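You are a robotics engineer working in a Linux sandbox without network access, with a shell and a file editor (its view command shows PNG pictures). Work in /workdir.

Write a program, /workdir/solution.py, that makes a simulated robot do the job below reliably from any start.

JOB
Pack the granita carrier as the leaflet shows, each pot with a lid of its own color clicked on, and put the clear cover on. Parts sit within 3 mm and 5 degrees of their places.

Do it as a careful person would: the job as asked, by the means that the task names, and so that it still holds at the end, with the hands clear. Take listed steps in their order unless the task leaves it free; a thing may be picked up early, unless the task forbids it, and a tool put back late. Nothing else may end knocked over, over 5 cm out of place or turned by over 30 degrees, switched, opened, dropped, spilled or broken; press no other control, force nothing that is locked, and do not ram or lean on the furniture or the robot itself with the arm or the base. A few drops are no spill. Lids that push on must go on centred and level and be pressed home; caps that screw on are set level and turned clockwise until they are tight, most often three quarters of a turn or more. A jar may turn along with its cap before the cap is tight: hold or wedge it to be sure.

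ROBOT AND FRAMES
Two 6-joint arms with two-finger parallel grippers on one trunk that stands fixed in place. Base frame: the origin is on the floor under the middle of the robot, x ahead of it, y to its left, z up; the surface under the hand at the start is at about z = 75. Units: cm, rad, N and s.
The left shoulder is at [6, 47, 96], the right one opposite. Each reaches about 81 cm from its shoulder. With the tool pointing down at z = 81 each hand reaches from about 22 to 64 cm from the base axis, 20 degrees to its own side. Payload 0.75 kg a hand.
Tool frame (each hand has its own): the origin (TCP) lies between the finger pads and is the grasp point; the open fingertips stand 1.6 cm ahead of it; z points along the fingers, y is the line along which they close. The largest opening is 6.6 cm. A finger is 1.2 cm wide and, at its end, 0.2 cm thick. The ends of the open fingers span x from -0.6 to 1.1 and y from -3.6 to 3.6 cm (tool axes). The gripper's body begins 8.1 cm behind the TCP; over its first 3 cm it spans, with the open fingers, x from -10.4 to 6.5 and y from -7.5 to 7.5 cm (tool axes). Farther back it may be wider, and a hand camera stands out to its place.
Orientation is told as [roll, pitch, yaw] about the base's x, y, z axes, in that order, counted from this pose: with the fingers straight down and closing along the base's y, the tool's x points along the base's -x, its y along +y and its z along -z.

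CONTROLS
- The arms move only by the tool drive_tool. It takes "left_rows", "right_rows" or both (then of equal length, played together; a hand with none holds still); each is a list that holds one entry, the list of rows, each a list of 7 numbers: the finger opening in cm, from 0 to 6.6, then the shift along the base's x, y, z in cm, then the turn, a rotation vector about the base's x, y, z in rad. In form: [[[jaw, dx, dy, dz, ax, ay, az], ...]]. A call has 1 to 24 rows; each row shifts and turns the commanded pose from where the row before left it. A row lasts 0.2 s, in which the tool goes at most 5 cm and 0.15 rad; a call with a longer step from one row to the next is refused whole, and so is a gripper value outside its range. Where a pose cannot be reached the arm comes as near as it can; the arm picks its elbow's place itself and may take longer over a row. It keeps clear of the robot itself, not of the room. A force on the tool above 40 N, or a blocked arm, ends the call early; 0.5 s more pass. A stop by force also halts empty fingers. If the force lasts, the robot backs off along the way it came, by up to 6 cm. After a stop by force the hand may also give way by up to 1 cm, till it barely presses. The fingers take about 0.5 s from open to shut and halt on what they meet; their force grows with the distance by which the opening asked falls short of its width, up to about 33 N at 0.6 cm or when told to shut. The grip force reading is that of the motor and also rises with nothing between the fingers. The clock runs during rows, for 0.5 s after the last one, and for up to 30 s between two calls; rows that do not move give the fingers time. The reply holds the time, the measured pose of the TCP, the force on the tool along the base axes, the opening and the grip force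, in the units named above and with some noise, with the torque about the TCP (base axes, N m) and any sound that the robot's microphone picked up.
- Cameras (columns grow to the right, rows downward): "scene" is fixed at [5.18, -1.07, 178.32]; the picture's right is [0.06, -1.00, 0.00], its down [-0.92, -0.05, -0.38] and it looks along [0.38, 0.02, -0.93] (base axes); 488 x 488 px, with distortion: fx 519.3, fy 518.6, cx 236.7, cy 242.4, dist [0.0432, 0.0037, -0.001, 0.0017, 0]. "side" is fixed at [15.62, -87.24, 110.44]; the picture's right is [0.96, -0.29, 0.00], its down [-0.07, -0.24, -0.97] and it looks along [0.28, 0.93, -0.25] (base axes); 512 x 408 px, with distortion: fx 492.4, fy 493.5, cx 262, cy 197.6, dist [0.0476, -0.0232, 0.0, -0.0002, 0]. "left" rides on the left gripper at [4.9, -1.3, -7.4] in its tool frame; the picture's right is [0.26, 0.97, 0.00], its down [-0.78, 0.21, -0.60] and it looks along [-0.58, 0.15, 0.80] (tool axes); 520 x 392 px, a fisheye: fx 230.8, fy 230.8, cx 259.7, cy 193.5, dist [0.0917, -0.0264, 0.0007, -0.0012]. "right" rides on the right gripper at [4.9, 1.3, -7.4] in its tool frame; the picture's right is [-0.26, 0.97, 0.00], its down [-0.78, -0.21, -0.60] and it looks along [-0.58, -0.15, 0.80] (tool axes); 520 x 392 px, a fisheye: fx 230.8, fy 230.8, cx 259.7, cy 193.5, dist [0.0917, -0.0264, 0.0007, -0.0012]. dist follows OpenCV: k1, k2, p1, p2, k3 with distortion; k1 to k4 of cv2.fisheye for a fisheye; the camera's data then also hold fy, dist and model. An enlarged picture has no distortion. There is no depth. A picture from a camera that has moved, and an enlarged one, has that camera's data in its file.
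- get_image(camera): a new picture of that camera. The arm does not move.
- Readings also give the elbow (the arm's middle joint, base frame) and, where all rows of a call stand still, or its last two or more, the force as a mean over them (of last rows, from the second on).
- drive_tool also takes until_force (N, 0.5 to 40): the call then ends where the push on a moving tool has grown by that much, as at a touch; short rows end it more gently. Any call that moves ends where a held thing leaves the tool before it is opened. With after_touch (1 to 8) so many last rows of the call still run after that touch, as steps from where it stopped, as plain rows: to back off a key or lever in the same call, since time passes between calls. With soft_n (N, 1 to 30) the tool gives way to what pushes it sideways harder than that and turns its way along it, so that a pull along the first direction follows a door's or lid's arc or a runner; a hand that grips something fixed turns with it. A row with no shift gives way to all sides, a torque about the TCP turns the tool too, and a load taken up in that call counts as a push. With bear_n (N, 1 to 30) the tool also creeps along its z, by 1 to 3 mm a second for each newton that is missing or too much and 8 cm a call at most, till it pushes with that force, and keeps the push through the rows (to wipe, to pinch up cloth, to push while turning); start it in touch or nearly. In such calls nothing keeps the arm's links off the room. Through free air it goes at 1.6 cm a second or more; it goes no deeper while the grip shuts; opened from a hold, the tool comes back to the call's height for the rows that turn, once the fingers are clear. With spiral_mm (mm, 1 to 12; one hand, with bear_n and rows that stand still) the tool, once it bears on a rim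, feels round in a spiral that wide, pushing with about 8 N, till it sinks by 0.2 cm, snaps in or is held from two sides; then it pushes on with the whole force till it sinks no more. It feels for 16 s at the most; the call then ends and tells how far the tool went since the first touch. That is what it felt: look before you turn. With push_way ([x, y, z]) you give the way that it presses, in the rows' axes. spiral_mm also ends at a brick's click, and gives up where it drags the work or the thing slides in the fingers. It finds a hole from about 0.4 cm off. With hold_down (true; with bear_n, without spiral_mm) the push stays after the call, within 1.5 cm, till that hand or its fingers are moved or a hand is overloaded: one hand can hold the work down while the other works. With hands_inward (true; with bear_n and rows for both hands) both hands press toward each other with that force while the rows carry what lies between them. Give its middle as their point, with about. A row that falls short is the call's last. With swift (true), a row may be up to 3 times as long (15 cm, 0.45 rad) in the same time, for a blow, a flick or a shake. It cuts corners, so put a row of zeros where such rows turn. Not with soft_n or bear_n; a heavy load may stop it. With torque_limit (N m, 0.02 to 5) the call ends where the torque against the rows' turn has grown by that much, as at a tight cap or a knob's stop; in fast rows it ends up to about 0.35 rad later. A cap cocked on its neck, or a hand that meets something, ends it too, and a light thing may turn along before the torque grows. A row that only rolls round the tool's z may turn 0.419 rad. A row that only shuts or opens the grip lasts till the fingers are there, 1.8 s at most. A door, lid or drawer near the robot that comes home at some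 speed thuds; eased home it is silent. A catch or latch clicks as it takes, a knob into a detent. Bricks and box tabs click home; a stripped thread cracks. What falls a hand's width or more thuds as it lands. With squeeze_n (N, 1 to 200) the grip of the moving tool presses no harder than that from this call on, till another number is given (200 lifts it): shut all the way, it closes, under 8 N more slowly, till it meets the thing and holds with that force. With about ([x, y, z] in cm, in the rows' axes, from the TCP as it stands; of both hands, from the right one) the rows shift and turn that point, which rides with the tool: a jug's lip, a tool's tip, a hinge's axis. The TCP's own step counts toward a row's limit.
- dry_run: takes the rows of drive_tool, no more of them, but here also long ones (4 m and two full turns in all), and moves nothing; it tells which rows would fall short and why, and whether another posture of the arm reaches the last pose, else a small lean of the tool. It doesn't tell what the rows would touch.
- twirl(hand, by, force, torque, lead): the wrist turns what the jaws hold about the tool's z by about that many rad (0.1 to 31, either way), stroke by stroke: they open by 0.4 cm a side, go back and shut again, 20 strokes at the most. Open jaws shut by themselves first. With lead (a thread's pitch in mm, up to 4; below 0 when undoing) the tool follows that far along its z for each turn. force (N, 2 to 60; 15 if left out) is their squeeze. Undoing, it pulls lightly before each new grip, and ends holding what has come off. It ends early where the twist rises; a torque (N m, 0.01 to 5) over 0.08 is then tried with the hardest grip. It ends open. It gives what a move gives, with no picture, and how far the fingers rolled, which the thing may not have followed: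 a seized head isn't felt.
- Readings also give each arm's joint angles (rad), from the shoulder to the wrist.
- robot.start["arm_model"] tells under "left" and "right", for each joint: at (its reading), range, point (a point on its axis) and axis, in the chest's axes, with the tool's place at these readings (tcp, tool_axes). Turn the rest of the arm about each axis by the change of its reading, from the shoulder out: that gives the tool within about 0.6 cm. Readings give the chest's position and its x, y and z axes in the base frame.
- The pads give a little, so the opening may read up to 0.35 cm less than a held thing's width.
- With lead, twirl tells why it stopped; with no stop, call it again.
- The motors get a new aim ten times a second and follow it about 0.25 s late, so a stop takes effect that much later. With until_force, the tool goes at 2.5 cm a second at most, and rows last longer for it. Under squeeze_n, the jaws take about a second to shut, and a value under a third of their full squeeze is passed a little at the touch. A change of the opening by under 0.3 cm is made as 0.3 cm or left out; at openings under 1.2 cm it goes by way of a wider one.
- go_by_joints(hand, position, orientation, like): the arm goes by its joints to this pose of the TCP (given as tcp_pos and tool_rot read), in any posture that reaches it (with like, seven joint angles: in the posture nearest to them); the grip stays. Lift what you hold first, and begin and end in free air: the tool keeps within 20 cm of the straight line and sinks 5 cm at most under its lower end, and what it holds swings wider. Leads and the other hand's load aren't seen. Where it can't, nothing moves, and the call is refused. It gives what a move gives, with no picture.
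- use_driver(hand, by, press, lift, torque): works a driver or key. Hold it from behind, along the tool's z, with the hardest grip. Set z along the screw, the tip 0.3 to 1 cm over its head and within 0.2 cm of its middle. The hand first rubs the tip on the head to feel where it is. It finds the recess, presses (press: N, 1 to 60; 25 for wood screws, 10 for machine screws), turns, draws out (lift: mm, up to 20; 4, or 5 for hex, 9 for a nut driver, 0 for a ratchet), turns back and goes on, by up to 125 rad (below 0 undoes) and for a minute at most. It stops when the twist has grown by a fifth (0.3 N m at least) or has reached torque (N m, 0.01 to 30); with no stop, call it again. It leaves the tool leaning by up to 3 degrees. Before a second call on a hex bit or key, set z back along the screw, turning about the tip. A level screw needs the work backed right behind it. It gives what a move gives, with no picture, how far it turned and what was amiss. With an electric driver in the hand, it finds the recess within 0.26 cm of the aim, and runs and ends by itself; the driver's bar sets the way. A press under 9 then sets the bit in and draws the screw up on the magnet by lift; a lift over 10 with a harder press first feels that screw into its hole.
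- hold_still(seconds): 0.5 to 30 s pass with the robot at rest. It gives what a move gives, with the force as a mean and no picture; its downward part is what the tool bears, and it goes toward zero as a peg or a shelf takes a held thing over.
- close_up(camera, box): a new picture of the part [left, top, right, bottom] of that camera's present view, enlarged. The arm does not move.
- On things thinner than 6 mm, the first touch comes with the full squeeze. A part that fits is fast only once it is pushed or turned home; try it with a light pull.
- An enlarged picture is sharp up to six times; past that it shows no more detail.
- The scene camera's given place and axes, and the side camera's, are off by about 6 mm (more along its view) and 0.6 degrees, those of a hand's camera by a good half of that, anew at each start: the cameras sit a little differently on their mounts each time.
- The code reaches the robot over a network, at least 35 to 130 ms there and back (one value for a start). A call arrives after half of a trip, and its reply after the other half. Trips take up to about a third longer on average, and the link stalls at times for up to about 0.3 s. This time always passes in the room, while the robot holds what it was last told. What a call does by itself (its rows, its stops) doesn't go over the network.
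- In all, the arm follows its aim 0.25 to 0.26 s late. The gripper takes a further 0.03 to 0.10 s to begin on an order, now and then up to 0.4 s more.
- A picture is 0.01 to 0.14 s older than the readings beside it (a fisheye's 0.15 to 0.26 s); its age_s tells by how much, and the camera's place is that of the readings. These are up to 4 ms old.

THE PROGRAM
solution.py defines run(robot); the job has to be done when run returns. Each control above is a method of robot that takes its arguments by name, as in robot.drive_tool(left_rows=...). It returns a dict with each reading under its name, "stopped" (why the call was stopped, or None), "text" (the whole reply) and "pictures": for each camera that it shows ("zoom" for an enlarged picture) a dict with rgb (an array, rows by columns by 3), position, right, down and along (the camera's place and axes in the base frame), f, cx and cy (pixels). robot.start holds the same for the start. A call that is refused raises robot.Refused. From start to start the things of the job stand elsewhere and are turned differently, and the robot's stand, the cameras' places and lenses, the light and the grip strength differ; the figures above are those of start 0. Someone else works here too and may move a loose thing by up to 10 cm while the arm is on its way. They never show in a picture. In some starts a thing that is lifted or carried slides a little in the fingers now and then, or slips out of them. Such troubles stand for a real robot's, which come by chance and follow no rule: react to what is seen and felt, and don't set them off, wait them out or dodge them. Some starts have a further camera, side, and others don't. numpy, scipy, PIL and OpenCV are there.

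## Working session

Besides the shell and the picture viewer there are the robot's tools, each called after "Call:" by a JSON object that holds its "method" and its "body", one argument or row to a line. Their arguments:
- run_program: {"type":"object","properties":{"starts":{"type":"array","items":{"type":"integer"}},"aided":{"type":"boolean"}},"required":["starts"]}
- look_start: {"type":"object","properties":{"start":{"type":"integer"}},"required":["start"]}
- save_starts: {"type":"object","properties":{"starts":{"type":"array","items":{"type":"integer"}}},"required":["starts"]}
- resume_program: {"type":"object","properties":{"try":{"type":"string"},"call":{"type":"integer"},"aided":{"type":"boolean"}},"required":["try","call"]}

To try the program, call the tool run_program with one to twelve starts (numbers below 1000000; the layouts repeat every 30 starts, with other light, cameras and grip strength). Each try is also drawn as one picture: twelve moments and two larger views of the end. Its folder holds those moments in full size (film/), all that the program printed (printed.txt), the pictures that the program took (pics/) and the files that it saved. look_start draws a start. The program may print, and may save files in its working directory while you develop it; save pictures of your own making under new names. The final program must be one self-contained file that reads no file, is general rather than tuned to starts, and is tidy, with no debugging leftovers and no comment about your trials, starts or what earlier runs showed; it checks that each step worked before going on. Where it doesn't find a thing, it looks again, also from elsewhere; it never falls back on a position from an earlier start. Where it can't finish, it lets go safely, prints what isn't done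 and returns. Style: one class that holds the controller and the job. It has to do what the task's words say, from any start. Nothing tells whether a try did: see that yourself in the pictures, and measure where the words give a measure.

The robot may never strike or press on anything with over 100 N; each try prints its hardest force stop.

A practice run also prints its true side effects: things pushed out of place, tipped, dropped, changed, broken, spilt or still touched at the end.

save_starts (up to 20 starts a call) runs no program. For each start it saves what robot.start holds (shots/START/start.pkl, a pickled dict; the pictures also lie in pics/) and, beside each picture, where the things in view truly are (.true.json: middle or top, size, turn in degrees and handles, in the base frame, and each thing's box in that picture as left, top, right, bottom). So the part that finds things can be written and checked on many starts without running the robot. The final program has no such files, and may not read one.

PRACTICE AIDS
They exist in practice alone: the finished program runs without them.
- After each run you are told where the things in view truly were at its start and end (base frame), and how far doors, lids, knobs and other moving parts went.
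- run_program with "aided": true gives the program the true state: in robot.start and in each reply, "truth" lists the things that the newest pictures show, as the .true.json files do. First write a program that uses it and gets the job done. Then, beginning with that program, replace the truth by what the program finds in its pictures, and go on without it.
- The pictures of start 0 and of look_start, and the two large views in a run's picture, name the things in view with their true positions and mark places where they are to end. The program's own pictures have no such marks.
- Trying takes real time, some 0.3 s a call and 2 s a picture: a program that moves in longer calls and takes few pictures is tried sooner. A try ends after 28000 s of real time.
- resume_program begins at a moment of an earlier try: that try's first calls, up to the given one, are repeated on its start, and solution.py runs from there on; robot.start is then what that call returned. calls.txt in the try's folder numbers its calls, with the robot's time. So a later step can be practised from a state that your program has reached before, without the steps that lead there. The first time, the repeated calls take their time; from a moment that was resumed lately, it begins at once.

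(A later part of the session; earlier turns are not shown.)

```bash
cd /workdir; cat src/d_* src/e_* src/f_*
```

```text
# ----------------------------------------------------------------------------
# Cameras, and fitting the outlines of shapes to their pictures
# ----------------------------------------------------------------------------

def camera_pose(picture):
    T = np.eye(4)
    T[:3, :3] = Rotation.from_matrix(np.c_[picture["right"], picture["down"], picture["along"]]).as_matrix()
    T[:3, 3] = picture["position"]
    return T


def make_view(picture, camera):
    rgb = picture["rgb"].astype(np.float32)
    return Record(camera=camera, rgb=rgb, size=np.array(rgb.shape[1::-1]), dist=picture.get("dist"),
                  focal=np.array([picture["f"], picture.get("fy", picture["f"])]),
                  centre=np.array([picture["cx"], picture["cy"]]), fisheye=picture.get("model") == "fisheye",
                  tint=None, hues=None, only=None)


def fisheye_radius(k, angle):
    return angle * np.polyval([k[3], k[2], k[1], k[0], 1], angle ** 2)


def distorted(k, xy):
    x, y = xy[..., 0], xy[..., 1]
    r2 = np.minimum(x * x + y * y, 1.0)
    gain = np.polyval([k[4], k[1], k[0], 1], r2)
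    return np.stack([x * gain + 2 * k[2] * x * y + k[3] * (r2 + 2 * x * x),
                     y * gain + 2 * k[3] * x * y + k[2] * (r2 + 2 * y * y)], -1)


def project(view, points):
    """Pixels of points that are given in the camera's frame."""
    if view.fisheye:
        r = np.maximum(norm(points[..., :2]), 1e-9)
        angle = np.minimum(np.arctan2(r, points[..., 2]), 1.6)
        xy = points[..., :2] * (fisheye_radius(view.dist, angle) / r)[..., None]
    else:
        xy = points[..., :2] / np.maximum(points[..., 2:], 1e-3)
        if view.dist is not None:
            xy = distorted(view.dist, xy)
    return xy * view.focal + view.centre


def pixels(view, points):
    return project(view, apply(inverse(world(view.camera)), points))


def sight(view, uv):
    """Unit rays, in the base frame, through pixels."""
    xy = (uv - view.centre) / view.focal
    if view.fisheye:
        r, table = np.maximum(norm(xy), 1e-9), np.linspace(0, 1.6, 400)
        angle = np.interp(r, fisheye_radius(view.dist, table), table)
        rays = np.c_[xy * (np.sin(angle) / r)[:, None], np.cos(angle)]
    else:
        ideal = xy
        for _ in range(0 if view.dist is None else 4):
            ideal = ideal + xy - distorted(view.dist, ideal)
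        rays = np.c_[ideal, np.ones(len(xy))]
    return rays / norm(rays)[:, None] @ world(view.camera)[:3, :3].T


def in_picture(view, uv, margin=3):
    inside = ((uv > margin) & (uv < view.size - 1 - margin)).all(-1)
    return inside & (norm((uv - view.centre) / view.focal) < 1.12) if view.fisheye else inside


def outline(view, thing, things):
    """The visible outline points of a thing, and how the colour changes across each: in even light, shade and glint."""
    T, eye = world(thing), world(view.camera)[:3, 3]
    local_eye = apply(inverse(T), eye)
    rows = []
    for part in thing.shape:
        facing = np.einsum("nki,ni->nk", part.faces, local_eye - part.points) > 0
        rim = facing[:, 0] != facing[:, 1]
        rows.append(np.c_[part.points[rim], part.tangents[rim], part.faces[rim].sum(1), np.full(rim.sum(), part.paint)])
    rows = np.vstack(rows)
    rows = rows[in_picture(view, pixels(view, apply(T, rows[:, :3])))]
    uv, along, out = (pixels(view, apply(T, rows[:, :3] + step)) for step in (0, 0.01 * rows[:, 3:6], 0.01 * rows[:, 6:9]))
    normal = (along - uv)[:, ::-1] * [1, -1]
    normal *= (np.sign(((out - uv) * normal).sum(1)) / np.maximum(norm(normal), 1e-9))[:, None]
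    reach = norm(apply(T, rows[:, :3]) - eye)
    probes = np.vstack([uv + offset * normal for offset in (-2.0, -0.3, 0.3, 2.5)])
    depth, paint, owner = (a.reshape(4, -1) for a in cast(things, eye, sight(view, probes)))
    own = [t is thing for t in things].index(True)
    keep = ((owner[1] == own) & (paint[0] == rows[:, 9]) & (paint[1] == rows[:, 9]) & (paint[2] == paint[3])
            & (depth[1] > reach - 0.6) & (depth[2] > reach - 0.15))
    inner, outer, grey = paint[1], paint[2], paint[1] == PAINTS.index("grey")
    glossy = grey | (inner >= PAINTS.index("red")) & (outer != PAINTS.index("table"))
    ground = np.where(inner[:, None] >= FIRST_HUE, LOG_SHADE[outer], LOG_PAINT[outer])
    change = np.stack([LOG_PAINT[outer] - LOG_PAINT[inner], ground - LOG_PAINT[inner],
                       ground - np.where(glossy[:, None], LOG_GLINT[inner], LOG_PAINT[inner])], 1)
    change -= 0.6 * change.mean(2, keepdims=True)
    keep &= (grey | (norm(change[:, 0]) > 0.2)) & (inner != outer)
    return rows[keep, :3], uv[keep], normal[keep], change[keep]


def trace(view, thing, things, reach, most=500):
    """For outline points of a thing: the best three edges that the picture has across each."""
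    found = outline(view, thing, things)
    chosen = np.linspace(0, len(found[0]) - 1, min(most, len(found[0]))).astype(int)
    points, uv, normal, change = (a[chosen] for a in found)
    if not len(points):
        return None
    steps = np.arange(-reach - 3, reach + 3.01, 0.5)
    grid = uv[:, None] + steps[:, None] * normal[:, None]
    side = (normal[:, ::-1] * [1, -1])[:, None]
    colours = sum(cv2.remap(view.rgb, (grid + k * side).astype(np.float32), None, cv2.INTER_LINEAR,
                            borderMode=cv2.BORDER_REPLICATE) for k in (-1, 0, 1)) / 3
    slope = 2 * gaussian_filter1d(colours, 1.6, axis=1, order=1)
    log_slope = slope / (gaussian_filter1d(colours, 4.0, axis=1) + 12)
    log_slope -= 0.6 * log_slope.mean(2, keepdims=True)
    size = norm(change).T[..., None]
    response = np.einsum("nkc,nvc->vnk", log_slope, change) / size
    likeness = np.clip(response / (norm(log_slope) + 1e-6), 0, 1)
    quality = (np.clip(response / np.maximum(size, 0.2) / 0.14, 0, 1) * likeness ** 3).max(0)
    strength = norm(gaussian_filter1d(colours ** 2, 1.6, axis=1, order=1)) * likeness.max(0)
    left, mid, right = strength[:, :-2], strength[:, 1:-1], strength[:, 2:]
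    peak = (mid > left) & (mid >= right) & in_picture(view, grid[:, 1:-1], 1) & (abs(steps[1:-1]) <= reach + 1)
    score = np.where(peak & (quality[:, 1:-1] > 0.2), quality[:, 1:-1], 0)
    offset = steps[1:-1] + 0.25 * (left - right) / np.minimum(left - 2 * mid + right, -1e-6)
    best = np.argsort(-score * (1 - 0.3 * abs(steps[1:-1]) / reach), axis=1)[:, :3]
    score, offset = np.take_along_axis(score, best, 1), np.take_along_axis(offset, best, 1)
    distance = norm(apply(world(thing), points).mean(0) - world(view.camera)[:3, 3])
    return Record(view=view, thing=thing, points=points, normal=normal, score=score,
                  near=max(1.2, 0.06 * view.focal[0] / distance),
                  across=(uv * normal).sum(1)[:, None] + np.where(score > 0, offset, 0))


def misfit(edges, free):
    """Distances (px) from outline points to their edges, and the derivatives by the free frames."""
    view, T = edges.view, world(edges.thing)
    eye = world(view.camera)
    points = apply(T, edges.points)
    local = apply(inverse(eye), points)
    level = (project(view, local + 0.002 * np.r_[np.zeros((1, 3)), np.eye(3)][:, None]) * edges.normal).sum(2)
    gradient = (level[1:] - level[0]).T / 0.002 @ eye[:3, :3].T
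    J = np.zeros((len(points), 6 * len(free)))
    for k, (node, _) in enumerate(free):
        sign = among(node, chain(edges.thing)) - among(node, chain(view.camera))
        if sign:
            N = world(node)
            moment = np.cross(points - N[:3, 3], gradient)
            J[:, 6 * k:6 * k + 6] = sign * np.c_[gradient @ N[:3, :3], moment @ N[:3, :3]]
    return edges.across - level[0][:, None], J


def find_slide(views, thing, things):
    """Tries every slide and turn of a held thing between the pads, and takes the one that the pictures bear out best."""
    shifts, turns = np.linspace(-0.9, 0.9, 25), np.linspace(-10, 10, 27) * DEG
    moves = np.stack(np.meshgrid(shifts, 0, shifts, 0, turns, 0), -1).reshape(-1, 6)
    support = -np.minimum(0.5 * norm(moves / spread(0.12, 1.0)) ** 2, 7.0)
    for edges in filter(None, (trace(view, thing, things, 20, 120) for view in views)):
        error, J = misfit(edges, [(thing, None)])
        support += (edges.score / (1 + ((error - (moves @ J.T)[..., None]) / 1.5) ** 4)).max(2).sum(1)
    move = moves[support.argmax()]
    thing.T = thing.T @ pose(move[:3], move[3:])


def fit(views, targets, things, free, reaches=(12, 5, 3)):
    """Moves the free frames, each within its spread, till the targets' outlines lie on the pictures' edges.

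    Returns the information matrix of the frames and, per target, how much of its outline was found.
    """
    origins = [node.T.copy() for node, _ in free]
    prior = np.diag(np.concatenate([1 / np.maximum(sigma, 1e-5) ** 2 for _, sigma in free]))
    for reach in reaches:
        traces = [edges for view in views for thing in targets
                  if among(thing, view.only or things) and (edges := trace(view, thing, view.only or things, reach))]
        for width in np.geomspace(0.6 * reach, max(0.2 * reach, 0.7), 5):
            H = prior.copy()
            g = prior @ np.concatenate([twist(inverse(node.T) @ T) for (node, _), T in zip(free, origins)])
            for edges in traces:
                error, J = misfit(edges, free)
                belief = edges.score * np.exp(-0.5 * (error / width) ** 2)
                belief /= belief.sum(1, keepdims=True) + 0.15
                weight = 1 / (1.0 + 0.5 * width ** 2)
                H += weight * J.T @ (J * belief.sum(1)[:, None])
                g += weight * J.T @ (belief * error).sum(1)
            step = np.linalg.solve(H, g).reshape(-1, 6)
            for (node, _), move in zip(free, step):
                node.T = node.T @ pose(move[:3], move[3:])
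    tally = np.zeros((len(targets), 2))
    for edges in traces:
        close = (abs(misfit(edges, free)[0]) < edges.near) & (edges.score > 0)
        tally[[t is edges.thing for t in targets].index(True)] += close.any(1).sum(), len(close)
    return Record(information=H, found=tally[:, 0], share=tally[:, 0] / np.maximum(tally[:, 1], 1), traces=traces)



# ----------------------------------------------------------------------------
# Finding things by their colours
# ----------------------------------------------------------------------------

GRID = 0.4
AREA = np.stack(np.meshgrid(np.arange(16, 96, GRID), np.arange(-62, 56, GRID), indexing="ij"), -1)


def chroma(logs):
    return (logs[..., 0] - logs[..., 2]) / 2 ** 0.5 + 1j * (logs @ [-1, 2, -1]) / 6 ** 0.5


def table_tint(view):
    """The colour that the grey table has in a picture: the commonest bright and nearly neutral one."""
    spots = AREA[25:130:2, 50:235:2].reshape(-1, 2)
    uv = pixels(view, np.c_[spots, np.full(len(spots), TABLE)])
    colours = view.rgb[tuple(uv[in_picture(view, uv)].round().astype(int).T[::-1])]
    if len(colours) < 50:
        return np.array(PAINT["table"], float)
    colours = colours[colours.sum(1) >= np.percentile(colours.sum(1), 40)]
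    tints = chroma(np.log(colours + 12))
    samples = tints[::len(tints) // 60 + 1]
    alike = abs(tints - samples[:, None]) < 0.05
    return np.median(colours[alike[np.argmax(alike.sum(1) * np.maximum(0.45 - abs(samples), 0.01))]], 0)


def hues(view):
    """Per pixel the paint whose hue it has, or 0 where it is white, grey or black."""
    if view.hues is None:
        balanced = cv2.GaussianBlur(view.rgb, (0, 0), 0.7) * PAINT["table"] / view.tint
        tint = chroma(np.log(balanced + 12))
        nearest = abs(np.angle(tint[..., None] / chroma(LOG_PAINT[FIRST_HUE:]))).argmin(2)
        view.hues = np.where(abs(tint) > 0.19, nearest + FIRST_HUE, 0)
    return view.hues


def footprint(corners, yaw, hollow):
    """A matched filter: what lies inside the outline counts, and what lies just round it counts against."""
    size = int(norm(corners).max() / GRID) + 5
    inside = np.zeros((2 * size + 1,) * 2, np.uint8)
    turned_corners = corners @ pose(turn=(0, 0, yaw))[:2, :2].T / GRID + size
    cv2.fillConvexPoly(inside, cv2.convexHull((16 * turned_corners[:, ::-1]).round().astype(np.int32)), 1, shift=4)
    around = cv2.dilate(inside, disc(1.3)) - inside
    if hollow:
        inside -= cv2.erode(inside, disc(1.6))
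    return (inside / inside.sum() - 0.7 * around / around.sum()).astype(np.float32)


def disc(radius):
    return cv2.getStructuringElement(cv2.MORPH_ELLIPSE, (2 * int(radius / GRID) + 1,) * 2)


def guesses(view, thing, others, most, rest=np.eye(4)):
    """Poses on the table, likeliest first, at which the picture has the thing's colour in about its outline."""
    printed = thing.name == "leaflet"
    corners = apply(rest, np.vstack([part.vertices for part in thing.shape if PAINTS[part.paint] == thing.paint]))
    middle = (corners.min(0) + corners.max(0)) / 2
    mask = np.isin(hues(view), [PAINTS.index(paint) for paint in (("blue", "teal", *FLAVOURS) if printed else [thing.paint])])
    expected = cast(others, world(view.camera)[:3, 3], sight(view, np.c_[columns, rows].astype(float)))[1]
    mask[rows, columns] = expected != hues(view)[rows, columns]
    levels = middle[2] + np.ptp(corners[:, 2]) * np.array([0] if printed else [-0.2, 0.5])
    maps = [pixels(view, np.dstack([AREA, np.full(AREA.shape[:2], TABLE + z)])).astype(np.float32) for z in levels]
    seen = np.mean([cv2.remap(mask.astype(np.float32), uv, None, cv2.INTER_LINEAR) for uv in maps], 0)
    if thing.paint == "wood":
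        expanse = cv2.blur(seen, (int(15 / GRID),) * 2) > 0.8
        seen[cv2.dilate(expanse.astype(np.uint8), disc(9)) > 0] *= 0.3
    if printed:
        yaws = np.arange(-130, -49, 10) * DEG
    else:
        yaws = np.zeros(1) if thing.period == 0 and tilt_of(rest) < 0.1 else np.arange(0, 180, 7.5) * DEG
    filters = [footprint((corners - middle)[:, :2], yaw, thing.name == "carrier") for yaw in yaws]
    scores = np.array([cv2.filter2D(seen, -1, kernel) for kernel in filters])
    best, found = scores.max(0), []
    while len(found) < most and best.max() > 0.2:
        i, j = np.unravel_index(best.argmax(), best.shape)
        for half_turn in (0, np.pi) if thing.period > np.pi and not printed or tilt_of(rest) > 0.1 else (0,):
            found.append(planar(*AREA[i, j], TABLE, yaws[scores[:, i, j].argmax()] + half_turn)
                         @ pose((-middle[0], -middle[1], 0)) @ rest)
        best[norm(AREA - AREA[i, j]) < 0.5 * np.ptp(corners[:, :2], axis=0).max()] = 0
    return found


def judge(view, thing, things):
    """How well the picture's colours bear a thing out.

    match: the share of its visible colour that is right; spill: the share of its surround that has its colour
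    for no other reason; visible and shown: the share of it, and the pixels of it, that are in view.
    """
    eye, (low, high) = world(view.camera)[:3, 3], bounds([part for part in thing.shape if part.paint >= FIRST_HUE])
    uv = pixels(view, apply(world(thing), list(itertools.product(*zip(low - 0.8, high + 0.8)))))
    first, last = np.maximum(uv.min(0), -view.size / 2), np.minimum(uv.max(0), 1.5 * view.size)
    step = max(np.sqrt(np.prod(np.maximum(last - first, 1)) / 3000), 0.7)
    grid = np.stack(np.meshgrid(*[np.arange(a, max(b, a + 1), step) for a, b in zip(first, last)]), -1)
    uv = grid.reshape(-1, 2)
    rays = sight(view, uv)
    depth, own, _ = cast([thing], eye, rays)
    behind, without, _ = cast([other for other in things if other is not thing], eye, rays)
    inside = in_picture(view, uv)
    seen = hues(view)[tuple(np.where(inside[:, None], uv, 0).round().astype(int).T[::-1])]
    coloured = own >= FIRST_HUE
    near = cv2.dilate(coloured.reshape(grid.shape[:2]).astype(np.uint8), np.ones((7, 7), np.uint8)).ravel() > 0
    shown = coloured & inside & (depth < behind)
    around = near & ~coloured & inside & (without != PAINTS.index(thing.paint))
    return Record(match=(seen == own)[shown].sum() / max(shown.sum(), 1),
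                  spill=(seen == PAINTS.index(thing.paint))[around].sum() / max(around.sum(), 1),
                  visible=shown.sum() / max(coloured.sum(), 1), shown=shown.sum() * step ** 2)


def read_layout(view, leaflet):
    """The colours that the leaflet's picture from above shows in the carrier's cells."""
    layout = []
    for x, y in CELLS:
        spots = [on_leaflet(x + dx, y + dy) for dx, dy in itertools.product((-1.2, 0, 1.2), repeat=2)]
        uv = np.clip(pixels(view, apply(world(leaflet), spots)), 0, view.size - 1).round().astype(int)
        layout.append(PAINTS[np.bincount(hues(view)[uv[:, 1], uv[:, 0]]).argmax()])
    return layout


# ----------------------------------------------------------------------------
# Paths
# ----------------------------------------------------------------------------

LEVER = np.array([1, 1, 1, 10, 10, 10])

# Views of the carrier for calibration: turn from the shoulder's bearing, lean, distance back, height
LOOKOUTS = ((0, 15, 14, 19), (0, 0, 17, 12), (-45, 10, 11, 15), (-35, 35, 12, 12), (0, 35, 10, 11),
            (40, 30, 10, 11), (45, 10, 14, 14))
FULL_REACH = 59.4


def load_of(q):
    """The share of its greatest load that the shoulder bears."""
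    return max(0.64 * np.sin(q[1] + 0.196) + 0.36 * np.sin(q[1] + q[2]), 0.0)


def sag(q):
    """By how much the motors' aim has to lead the joints against the arm's weight."""
    return np.array([0, -25.5 * load_of(q), -7, 0, -1.2, 0]) / 1000


def friction_play(q):
    """How far the aim can go to either side of that before a joint follows."""
    return np.array([2.8, 4 + 13.3 * load_of(q), 6.4, 2.4, 2.6, 2.4]) / 1000


def within_reach(shoulder, T, reach=57.5):
    """The tool pose, drawn level toward the shoulder as far as is needed to reach it."""
    away = wrist_of(T) - shoulder
    excess = max(norm(away[:2]) - np.sqrt(max(reach ** 2 - away[2] ** 2, 0)), 0)
    return pose(np.r_[-excess * away[:2] / norm(away[:2]), 0]) @ T


def unrolled(T, bearing):
    """The tool pose, turned about the vertical so that its wrist needs no roll for an arm that has this bearing."""
    return pose(turn=(0, 0, bearing - yaw_of(T @ pose(turn=(0, 0, np.pi / 2))) + np.pi / 2)) @ T


def half_way(shoulder, A, B, detour):
    """A pose between two others, nearer to the shoulder, in which the wrist is not rolled."""
    wrist = (wrist_of(A) + wrist_of(B)) / 2
    bearing = np.arctan2(*(wrist - shoulder)[1::-1])
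    T = unrolled(A, bearing)
    T[:3, 3] = wrist - detour * np.array([np.cos(bearing), np.sin(bearing), 0]) + HAND_LENGTH * T[:3, 2]
    return T


def sweep(waypoints, pitch):
    """Tool poses along a path on which the wrist goes straight from each waypoint to the next."""
    poses = [waypoints[0]]
    for A, B in zip(waypoints, waypoints[1:]):
        shift, turn = wrist_of(B) - wrist_of(A), gap(A, B)[3:]
        count = int(max(norm(B[:3, 3] - A[:3, 3]) / pitch, norm(turn) / (0.035 * pitch))) + 1
        for share in np.arange(1, count + 1) / count:
            T = pose(turn=share * turn) @ A
            T[:3, 3] = wrist_of(A) + share * shift + HAND_LENGTH * T[:3, 2]
            poses.append(T)
    return np.array(poses)


def grips_of(thing):
    """The ways to hold a thing: tool poses in its frame, leaning along its length, and what each costs.

    A pot that has fallen over can also be taken from its side or its foot.
    """
    if is_held(thing):
        return inverse(thing.T)[None], np.zeros(1)
    grips, costs = [], []
    leans = np.r_[0:61:7.5, 75:136:15] if thing.name == "pot" else np.r_[0:61:7.5]
    ends = finger_tip(1)[0].vertices[finger_tip(1)[0].vertices[:, 2] > 0]
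    for lean, spot in itertools.product(leans, thing.spots):
        T = pose((-spot, 0, 0)) @ leaning(0, lean * DEG) @ pose(-PAD)
        grips.append(raised(T, thing.tips - apply(T, ends)[:, 2].min()))
        costs.append(0.5 * (min(lean, 60) / 45) ** 2 + 0.2 * (spot / 6) ** 2)
    return np.array(grips), np.array(costs)


def tipped(T, angles):
    """The poses of a held thing when it has turned in the fingers by some angles (degrees)."""
    return [pose(PAD, (0, angle * DEG, 0)) @ pose(-PAD) @ T for angle in angles]


def swing(thing):
    """Points, in the tool's frame, that a held thing may reach: it tips the more the farther from its middle it is held."""
    angle = 6 + 3 * abs(apply(inverse(thing.T), PAD)[0])
    return np.vstack([apply(T, thing.points) for T in tipped(thing.T, (-angle, angle))])


def turns_of(thing):
    """The turns about its own axis that leave a thing as it looks."""
    return np.array([pose(turn=(0, 0, yaw)) for yaw in np.arange(0, 2 * np.pi - 1e-6, thing.period or 10 * DEG)])


def posture_cost(arm, tools, lift):
    """How awkward tool poses, and a straight lift from them, are for an arm; infinite where it can't do them."""
    q = joints_for(arm.shoulder, tools) - arm.offsets
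    away = wrist_of(tools) - arm.shoulder
    stretch = np.maximum(norm(away), norm(away + (0, 0, lift)))
    cost = ((np.maximum(stretch - 52, 0) / 7) ** 2 + (np.maximum(stretch - 57, 0) / 2) ** 2
            + 0.05 * (q[..., 3] ** 2 + q[..., 5] ** 2) + np.interp(q[..., 4], (0.25, 0.42, 0.6), (3, 0.55, 0)))
    able = (stretch < FULL_REACH) & (q > JOINT_LOW).all(-1) & (q < JOINT_HIGH).all(-1) & (q[..., 4] > 0.25)
    return np.where(able & (tools[..., 2, 2] < -np.cos(70 * DEG)), cost, np.inf)


def hold_costs(arm, thing, T, opening, lift, obstacles):
    """For each grip of a thing at pose T: the least cost over the thing's turns, and the turn that has it."""
    tools = (T @ turns_of(thing))[None] @ grips_of(thing)[0][:, None]
    cost = posture_cost(arm, tools, lift)
    cost[(tools[..., 2, :3] @ hand_points(opening).T + tools[..., 2, 3:]).min(-1) < TABLE + 0.2] = np.inf
    able = np.isfinite(cost)
    if able.any() and obstacles:
        room = clearance(tools[able], hand_points(opening), obstacles, 1.2)
        room = np.minimum(room, clearance(raised(tools[able], 3), hand_points(opening)[::2], obstacles, 1.2))
        cost[able] += np.where(room > 0.15, 2 * (1 - room / 1.2) ** 2, np.inf)
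    return cost.min(1), turns_of(thing)[cost.argmin(1)]
```

```bash
cd /workdir; cat src/g_* src/h_*
```

```text
PATIENCE = 7


class Failed(Exception):
    """A step did not work out."""


class Packer:
    """Controls both arms and packs the carrier."""

    def __init__(self, robot):
        self.robot = robot
        self.arms = [self.make_arm("left", 1), self.make_arm("right", -1)]
        self.scene = self.make_camera("scene")
        self.things = [make_thing(*sort) for sort in STOCK]
        self.carrier, self.rack, self.leaflet = self.things[:3]
        self.things += [make_thing(name, None, planar(x, y, 1.2), self.rack) for name, x, y in RACK_SLOTS]
        self.clicked, self.doubted, self.border = False, [], None
        self.steps, self.done, self.mishaps = [], 0, 0
        self.take_readings(robot.start)
        for arm in self.arms:
            arm.aim = forward(arm.shoulder, arm.q)

    # ------------------------------------------------------------------------
    # The arms
    # ------------------------------------------------------------------------

    def make_camera(self, name, tool=None):
        picture = self.robot.start["pictures"][name]
        camera = frame((inverse(tool.T) if tool else np.eye(4)) @ camera_pose(picture), tool, name=name, tint=None)
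        camera.lens = make_view(picture, camera)
        return camera

    def make_arm(self, hand, side):
        tool = frame(self.read_pose(self.robot.start, hand), shape=hand_body(), hand=hand)
        return Record(hand=hand, side=side, shoulder=np.array([6.0, 47.0 * side, 96.0]), tool=tool,
                      senses=np.array([-side, 1, 1, -side, 1, -side]), camera=self.make_camera(hand, tool),
                      offsets=np.zeros(6), fix=np.eye(4), bias=np.zeros(6), jaw=6.6, held=None, parked=False, sightings=[],
                      tips=[frame(np.eye(4), tool, shape=finger_tip(s)) for s in SIGNS],
                      roots=[frame(np.eye(4), tool, shape=finger_root(s)) for s in SIGNS],
                      limbs=[frame(np.eye(4), shape=limb(30.0)) for _ in range(2)])

    @staticmethod
    def read_pose(reply, hand):
        T = pose(reply[hand + "_tcp_pos"])
        T[:3, :3] = Rotation.from_euler("xyz", reply[hand + "_tool_rot"]).as_matrix() @ np.diag([-1, 1, -1])
        return T

    def take_readings(self, reply):
        for arm in self.arms:
            arm.q = np.delete(reply[arm.hand + "_joint angles"], 2) * arm.senses
            if arm.q[4] < 0:
                arm.q = joints_for(arm.shoulder, forward(arm.shoulder, arm.q))
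            arm.width = min(reply[arm.hand + "_gripper_width"], 6.6)
            arm.force = np.array(reply[arm.hand + "_contact_force"])
            self.place_arm(arm, self.read_pose(reply, arm.hand))

    @staticmethod
    def place_arm(arm, reading):
        """Sets the arm's model from the tool pose that its motors tell."""
        for _ in range(2):
            J = jacobian(arm.shoulder, arm.q) * LEVER[:, None]
            error = gap(forward(arm.shoulder, arm.q), reading) * LEVER
            arm.q = arm.q + np.linalg.solve(J.T @ J + 0.5 * np.eye(6), J.T @ error)
        joints = links(arm.shoulder, arm.q + arm.offsets)
        arm.reckoned = joints[-1] @ inverse(forward(arm.shoulder, arm.q)) @ reading
        arm.tool.T = arm.fix @ arm.reckoned
        arm.limbs[0].T, arm.limbs[1].T = joints[1] @ pose(turn=(0, 0.2, 0)), joints[2]
        for s, tip, root in zip(SIGNS, arm.tips, arm.roots):
            tip.T = root.T = pose((0, s * arm.width / 2, 0))

    def drive(self, arm, poses, jaw=None, **options):
        """Sends the motors' aim through tool poses. Returns why it was stopped, or None."""
        arm.jaw = arm.jaw if jaw is None else float(jaw)
        rows = []
        for step in map(gap, [arm.aim, *poses], poses):
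            count = int(max(norm(step[:3]) / 4.9, norm(step[3:]) / 0.147)) + 1
            rows += [[arm.jaw, *(step / count).tolist()]] * count
        for first in range(0, len(rows), 24):
            reply = self.robot.drive_tool(**{arm.hand + "_rows": [rows[first:first + 24]]}, **options)
            self.take_readings(reply)
            self.clicked |= "snap" in reply["text"] or "click" in reply["text"]
            if reply["stopped"]:
                arm.aim = forward(arm.shoulder, arm.q)
                return reply["stopped"]
        arm.aim = poses[-1]
        return None

    @staticmethod
    def lag(arm):
        return np.clip(joints_for(arm.shoulder, arm.aim) - arm.q - sag(arm.q), -0.3, 0.3)

    def note_lag(self, arm, sense):
        """A joint rests anywhere within its friction's play round the bias, and at the edge if it has just moved."""
        lag, play = self.lag(arm), friction_play(arm.q)
        arm.bias = np.where(sense, lag - sense * play, np.clip(arm.bias, lag - play, lag + play)).clip(-0.06, 0.06)

    def move(self, arm, waypoints, speed=3.0, **options):
        """Moves the tool through poses, by at most so many cm a row, leading each joint by its lag."""
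        path = joints_for(arm.shoulder, inverse(arm.fix) @ sweep([arm.tool.T, *waypoints], speed)) - arm.offsets
        start, slack, aims = arm.q, self.lag(arm) - arm.bias, []
        for previous, q in zip(path, path[1:]):
            slack = np.clip(slack + 30 * (q - previous), -friction_play(q), friction_play(q))
            aims.append(forward(arm.shoulder, q + sag(q) + arm.bias + slack))
        stopped = self.drive(arm, aims + aims[-1:], **options)
        if not stopped:
            recent = arm.q - start if len(path) < 4 else path[-1] - path[-3]
            self.note_lag(arm, np.where(abs(recent) > 0.003, np.sign(recent), 0))
        return stopped

    def nudge(self, arm, shift, point=PAD, **options):
        """Shifts a point of the tool a little. The aim is not turned, since the motors take turns in coarse steps."""
        J = jacobian(arm.shoulder, arm.q)
        lead = np.linalg.solve(J.T @ J + 1e-4 * np.eye(6), J[:3].T)
        effect = J[:3] + np.cross(J[3:].T, arm.tool.T[:3, :3] @ point).T
        start, slack, play, step = arm.q, self.lag(arm) - arm.bias, friction_play(arm.q), np.zeros(3)
        for _ in range(60):
            pull = slack + lead @ step
            step += 0.6 * (shift - effect @ (pull - np.clip(pull, -play, play)))
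        was = apply(arm.tool.T, point)  # dev
        stopped = self.drive(arm, [pose(step) @ arm.aim] * 2, **options)
        self.note("nudge", step[2] > 0.5 * shift[2] and shift[2] < -0.14, shift * 10, step * 10, (apply(arm.tool.T, point) - was) * 10)
        if not stopped:
            moved = arm.q - start
            sense = np.where((abs(moved) > 0.25 * play) & (moved * (lead @ step) > 0), np.sign(moved), 0)
            self.note_lag(arm, sense)
        return stopped

    def set_jaw(self, arm, opening, rows=2, **options):
        return self.drive(arm, [arm.aim] * rows, jaw=np.clip(opening, 0, 6.6), **options)

    def relax(self, arm):
        """Takes the push off whatever the hand touches."""
        self.drive(arm, [forward(arm.shoulder, arm.q + sag(arm.q) + arm.bias)] * 2)

    def obstacles(self, *but):
        """The things that stand about, except some and what rides on those."""
        moving = [*but, *(arm.tool for arm in self.arms)]
        return [thing for thing in self.things if not any(among(node, moving) for node in chain(thing))]

    def route(self, arm, goal):
        """Waypoints to a tool pose: up, across with room to spare, and down, with a pause at each corner."""
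        start, obstacles = arm.tool.T, self.obstacles()
        points, ample = hand_points(round(arm.jaw, 1)), 2.5
        if arm.held:
            points, ample = np.r_[points, swing(arm.held)], 3.5
        options = []
        low, high = sorted((start[2, 3], goal[2, 3]))
        levels = [*(high + np.array([0, 2, 4, 6, 9, 12, 16])), *np.arange(low, high - 2, 3)[::-1]]
        for detour, level in itertools.product((0, 8, 20), levels):
            across = [within_reach(arm.shoulder, raised(T, max(level - T[2, 3], 0)), FULL_REACH - 0.3) for T in (start, goal)]
            if detour:
                across.insert(1, half_way(arm.shoulder, *across, detour))
            poses = sweep(across, 2.0)
            q = joints_for(arm.shoulder, poses) - arm.offsets
            if abs(np.diff(q, axis=0)).max() < 0.5 and (q > JOINT_LOW).all() and (q < JOINT_HIGH).all():
                lowest = (poses[:, 2, :3] @ points.T + poses[:, 2, 3:]).min() - TABLE
                options.append((min(clearance(poses, points, obstacles, ample).min(), lowest), across))
                if options[-1][0] >= ample:
                    break
        room, across = max(options, key=lambda option: option[0], default=(-1, None))
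        if room < 0.2:
            raise Failed("there is no free way for the arm")
        corners = [T for T in across if min(norm(gap(T, end) * LEVER) for end in (start, goal)) > 0.05]
        return [*np.repeat(corners, 3, axis=0), goal]

    def travel(self, arm, goal):
        for other in self.arms:
            if other is not arm:
                self.park(other)
        arm.parked = False
        if stopped := self.move(arm, self.route(arm, goal)):
            raise Failed(f"the {arm.hand} arm was stopped on its way: {stopped}")
        arm.tool.T, arm.fix = arm.reckoned, np.eye(4)

    def park(self, arm):
        """Takes a hand out to its side, looking inward or with its load upright.

        Going there by the joints also tells the motors' aim exactly.
        """
        if arm.parked:
            return
        T = unrolled(arm.tool.T, 0) if arm.held else leaning(-65 * DEG * arm.side, 45 * DEG)
        T[:3, 3] = (28.0, 52.0 * arm.side, 125.0) + HAND_LENGTH * T[:3, 2]
        if not self.carrier.lost or arm.tool.T[2, 3] < TABLE + 18:
            self.move(arm, self.route(arm, T), 3.0 if arm.held else 4.5)
        try:
            angles = Rotation.from_matrix(T[:3, :3] @ np.diag([-1, 1, -1])).as_euler("xyz")
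            like = np.insert(joints_for(arm.shoulder, T) * arm.senses, 2, 0)
            self.take_readings(self.robot.go_by_joints(hand=arm.hand, position=T[:3, 3].tolist(),
                                                       orientation=angles.tolist(), like=like.tolist()))
            arm.aim, arm.bias = T, np.zeros(6)
            self.note_lag(arm, np.zeros(6))
        except self.robot.Refused:
            self.move(arm, [T])
        arm.parked = True

    # ------------------------------------------------------------------------
    # Looking
    # ------------------------------------------------------------------------

    def picture(self, camera):
        view = make_view(self.robot.get_image(camera=camera.name)["pictures"][camera.name], camera)
        view.tint = camera.tint = table_tint(view) if camera.tint is None else camera.tint
        return view

    def zoom(self, camera, points, margin=1.25):
        """An enlarged picture of the part of a camera's view that holds some points."""
        lens = camera.lens
        uv = np.clip(pixels(lens, points), 0, lens.size)
        half = np.clip(margin * np.ptp(uv, axis=0).max() / 2, lens.size[0] / 12, lens.size.min() / 2)
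        middle = np.clip((uv.min(0) + uv.max(0)) / 2, half, lens.size - half)
        box = [int(round(edge)) for edge in np.r_[middle - half, middle + half]]
        view = make_view(self.robot.close_up(camera=camera.name, box=box)["pictures"]["zoom"], camera)
        view.tint = camera.tint
        return view

    def side_views(self, points):
        """Enlarged pictures from the parked hands' cameras, each with a pose of its own that is found by the carrier."""
        views = []
        for arm in self.arms:
            if arm.parked and not arm.held and in_picture(arm.camera.lens, pixels(arm.camera.lens, points)).all():
                view = self.zoom(arm.camera, points, 1.1)
                view.camera = frame(world(arm.camera), name="aside")
                result = fit([view], [self.carrier], self.in_sight(), [(view.camera, spread(0.3, 0.7))], (30, 15, 8, 4))
                self.note("side", result.share, gap(world(arm.camera), view.camera.T))
                views += [view] if result.share[0] > 0.6 else []
        return views

    def in_sight(self):
        """All that can hide something from a camera."""
        return self.things + [part for arm in self.arms for part in (arm.tool, *arm.tips, *arm.roots, *arm.limbs)]

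    def place_on_table(self, view, thing, T, reaches):
        """Fits a thing that stands on the table at about a pose to a view, and rates the outcome from 0 to 1."""
        thing.T, things = T, self.in_sight()
        result = fit([view], [thing], things, [(thing, sliding(thing, 1.5, 10))], reaches)
        if thing.name == "leaflet":
            rating = result.share[0] * (0.2 + 0.8 * (sorted(read_layout(view, thing)) == sorted(2 * FLAVOURS)))
        else:
            colours = judge(view, thing, things)
            rating = colours.match * (1 - colours.spill) * result.share[0] * min(1, colours.visible / 0.5)
        overlap = any(clearance(world(other), other.points, [thing])[0] < -1.8 for other in self.obstacles(thing))
        return Record(T=thing.T, rating=0 if overlap else rating, corners=mark(thing))

    def seek(self, view, thing):
        """Looks in a view for a thing, also where it was or fallen over, and makes sure of it in an enlarged picture."""
        best, thing.T = Record(T=thing.T, rating=0.45 if thing is self.carrier else 0.3), NOWHERE
        poses = guesses(view, thing, self.in_sight(), 5) + ([] if thing.lost else [best.T])
        if thing.name == "pot" and self.steps:
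            poses += guesses(view, thing, self.in_sight(), 3, POT_LYING)
        options = sorted((self.place_on_table(view, thing, T, (6, 3)) for T in poses), key=lambda option: -option.rating)
        while options and best.rating < 0.55 and options[0].rating > 0.05:
            close = [one for one in options if norm(one.corners.mean(0) - options[0].corners.mean(0)) < 3.5]
            options = [one for one in options if not among(one, close)]
            detail = self.zoom(view.camera, np.vstack([one.corners for one in close]))
            best = max([best] + [self.place_on_table(detail, thing, one.T, (20, 10, 5, 3)) for one in close],
                       key=lambda option: option.rating)
        thing.T, thing.lost = best.T, best.T is NOWHERE
        self.note("seek", label(thing), is_lying(thing), best.rating, best.T[:2, 3], yaw_of(best.T) / DEG)

    def missed(self, view):
        """The things on the table that a view shows to be gone from their places."""
        things, unclear = self.in_sight(), [self.leaflet, self.carrier] if self.covered() else [self.leaflet]
        colours = [(thing, judge(view, thing, things)) for thing in self.on_table() if not among(thing, unclear)]
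        return [thing for thing, seen in colours if seen.shown > 40 and seen.visible > 0.2 and seen.match < 0.45]

    def covered(self):
        return self.all_of("cover")[0].parent is self.carrier

    def views_of_table(self):
        """Views in which to look for things: from the scene camera, and then from each hand."""
        for arm in self.arms:
            self.park(arm)
        yield self.picture(self.scene)
        for arm in self.arms:
            if not arm.held:
                self.move(arm, [pose((20, 57 * arm.side, 108)) @ leaning(0, 0)], 4.5)
                arm.parked = False
        yield self.picture(self.scene)
        for arm, (x, y) in itertools.product(self.arms, ((30, 30), (42, 12))):
            if not arm.held:
                self.travel(arm, pose((x, y * arm.side, TABLE + 22)) @ leaning(-0.5 * arm.side, 15 * DEG))
                yield self.picture(arm.camera)

    def survey(self):
        """Makes sure where everything stands, and looks for what is lost or has been moved."""
        for view in self.views_of_table():
            overall = view.camera is self.scene
            for thing in self.missed(view) if overall else ():
                lose(thing)
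            for thing in self.things:
                if thing.lost or overall and thing is self.carrier and not self.covered():
                    self.seek(view, thing)
            if not any(thing.lost for thing in self.things):
                return
        if self.carrier.lost or self.leaflet.lost:
            raise Failed("the carrier and the leaflet are not both to be found")

    def all_of(self, name, colour=None):
        return [thing for thing in self.things if thing.name == name and colour in (None, thing.colour)]

    def on_table(self):
        return [thing for thing in self.things if not (thing.parent or thing.lost)]

    def find_fingers(self, arm):
        """Finds how the hand's camera sits on its mount, from its pictures of the fingertips."""
        views, tips = [], []
        for opening in (3.0, 6.6):
            self.set_jaw(arm, opening, 4)
            ends = apply(arm.tool.T, [(0, s * 5, z) for s in SIGNS for z in (-2, 2)])
            views.append(self.zoom(arm.camera, ends, 1.1))
            tips.append([frame(part.T, arm.tool, shape=part.shape) for part in arm.tips + arm.roots])
        for view, parts in zip(views, tips):
            view.only = parts
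        fit(views, tips[0][:2] + tips[1][:2], [], [(arm.camera, spread(0.35, 0.4))], (25, 14, 8, 4))

    def sight_carrier(self, arm):
        """Measures where the hand's camera truly is, against the carrier."""
        view, things, believed = self.picture(arm.camera), self.in_sight(), arm.tool.T
        starts = [believed]
        if len(arm.sightings) < 2:
            others = [thing for thing in things if thing is not self.carrier]
            starts += [self.carrier.T @ inverse(T) @ believed for T in guesses(view, self.carrier, others, 1)
                       if abs(wrapped(yaw_of(T) - yaw_of(self.carrier.T))) < 0.5]
        outcomes = []
        for arm.tool.T in starts:
            fit([view], [self.carrier], things, [(arm.tool, spread(1.0, 4))], (30, 20, 12, 5, 3))
            result = fit([view], [self.carrier], things, [(arm.camera, spread(0, 0)), (arm.tool, spread(3, 10))], (3,))
            outcomes.append(Record(q=arm.q, tool=inverse(self.carrier.T) @ arm.tool.T, share=result.share[0],
                                   information=result.information[6:, 6:]))
        arm.tool.T = believed
        return max(outcomes, key=lambda outcome: outcome.share)

    def calibrate(self, arm):
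        """Finds by how much each joint's reading is off, from views of the carrier in different postures."""
        for turn, lean, back, height in LOOKOUTS:
            spot = self.carrier.T[:3, 3]
            heading = np.arctan2(*(spot - arm.shoulder)[1::-1]) + arm.side * turn * DEG
            T = pose(spot + (-back * np.cos(heading), -back * np.sin(heading), height)) @ leaning(heading, lean * DEG)
            self.travel(arm, within_reach(arm.shoulder, T))
            sighting = self.sight_carrier(arm)
            self.note("sighting", sighting.share)
            if sighting.share > 0.5:
                arm.sightings.append(sighting)
                self.solve_offsets()
        if len(arm.sightings) < 4:
            raise Failed(f"the {arm.hand} hand's camera has too few views of the carrier")

    def solve_offsets(self):
        """The joints' offsets, the cameras' mounts and the carrier's place that best explain all sightings."""
        scale = np.r_[1.5, 1.5, 1.5 * DEG, np.tile(np.r_[np.full(6, 1.5 * DEG), spread(0.04, 0.15)], 2)]
        origin = self.carrier.T

        def misfits(x):
            values = x * scale
            carrier = nudged(origin, np.r_[values[:2], 0, 0, 0, values[2]])
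            rows = [x]
            for arm, own in zip(self.arms, values[3:].reshape(2, 12)):
                for seen in arm.sightings:
                    tool = forward(arm.shoulder, seen.q + own[:6]) @ pose(own[6:9], own[9:])
                    doubt = np.linalg.inv(seen.information) + np.diag(spread(0.05, 0.15) ** 2)
                    rows.append(np.linalg.solve(np.linalg.cholesky(doubt), twist(inverse(carrier @ seen.tool) @ tool)))
            return np.concatenate(rows)

        result = least_squares(misfits, np.zeros(len(scale)), loss="soft_l1", f_scale=2.0, max_nfev=25)
        values = result.x * scale
        self.carrier.T = nudged(origin, np.r_[values[:2], 0, 0, 0, values[2]])
        for arm, own in zip(self.arms, values[3:].reshape(2, 12)):
            arm.offsets = own[:6]
            self.place_arm(arm, forward(arm.shoulder, arm.q))
        self.debug = values, result.fun[len(scale):].reshape(-1, 6)

    def tie_scene(self, before):
        """Corrects the scene camera, and all that it found, now that the hands have told where the carrier is."""
        shift = self.carrier.T @ inverse(before)
        self.scene.T = shift @ self.scene.T
        view = self.zoom(self.scene, mark(self.carrier))
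        if fit([view], [self.carrier], self.in_sight(), [(self.scene, spread(0.7, 0.7))], (8, 4, 3)).share[0] < 0.6:
            raise Failed("the carrier has moved")
        view = self.picture(self.scene)
        for thing in self.on_table():
            if thing is not self.carrier:
                self.place_on_table(view, thing, shift @ thing.T, (4, 3))

    def observe(self, arm, views, targets, free, reaches):
        """Corrects the hand's pose, and some free frames, by the outlines of targets in fresh views."""
        cameras = [(view.camera, spread(0.2, 0.2)) for view in views if view.camera.name == "aside"]
        result = fit(views, targets, self.in_sight(), [(arm.tool, spread(0.15, 0.35)), *free, *cameras], reaches)
        arm.fix = arm.tool.T @ inverse(arm.reckoned)
        return result
```

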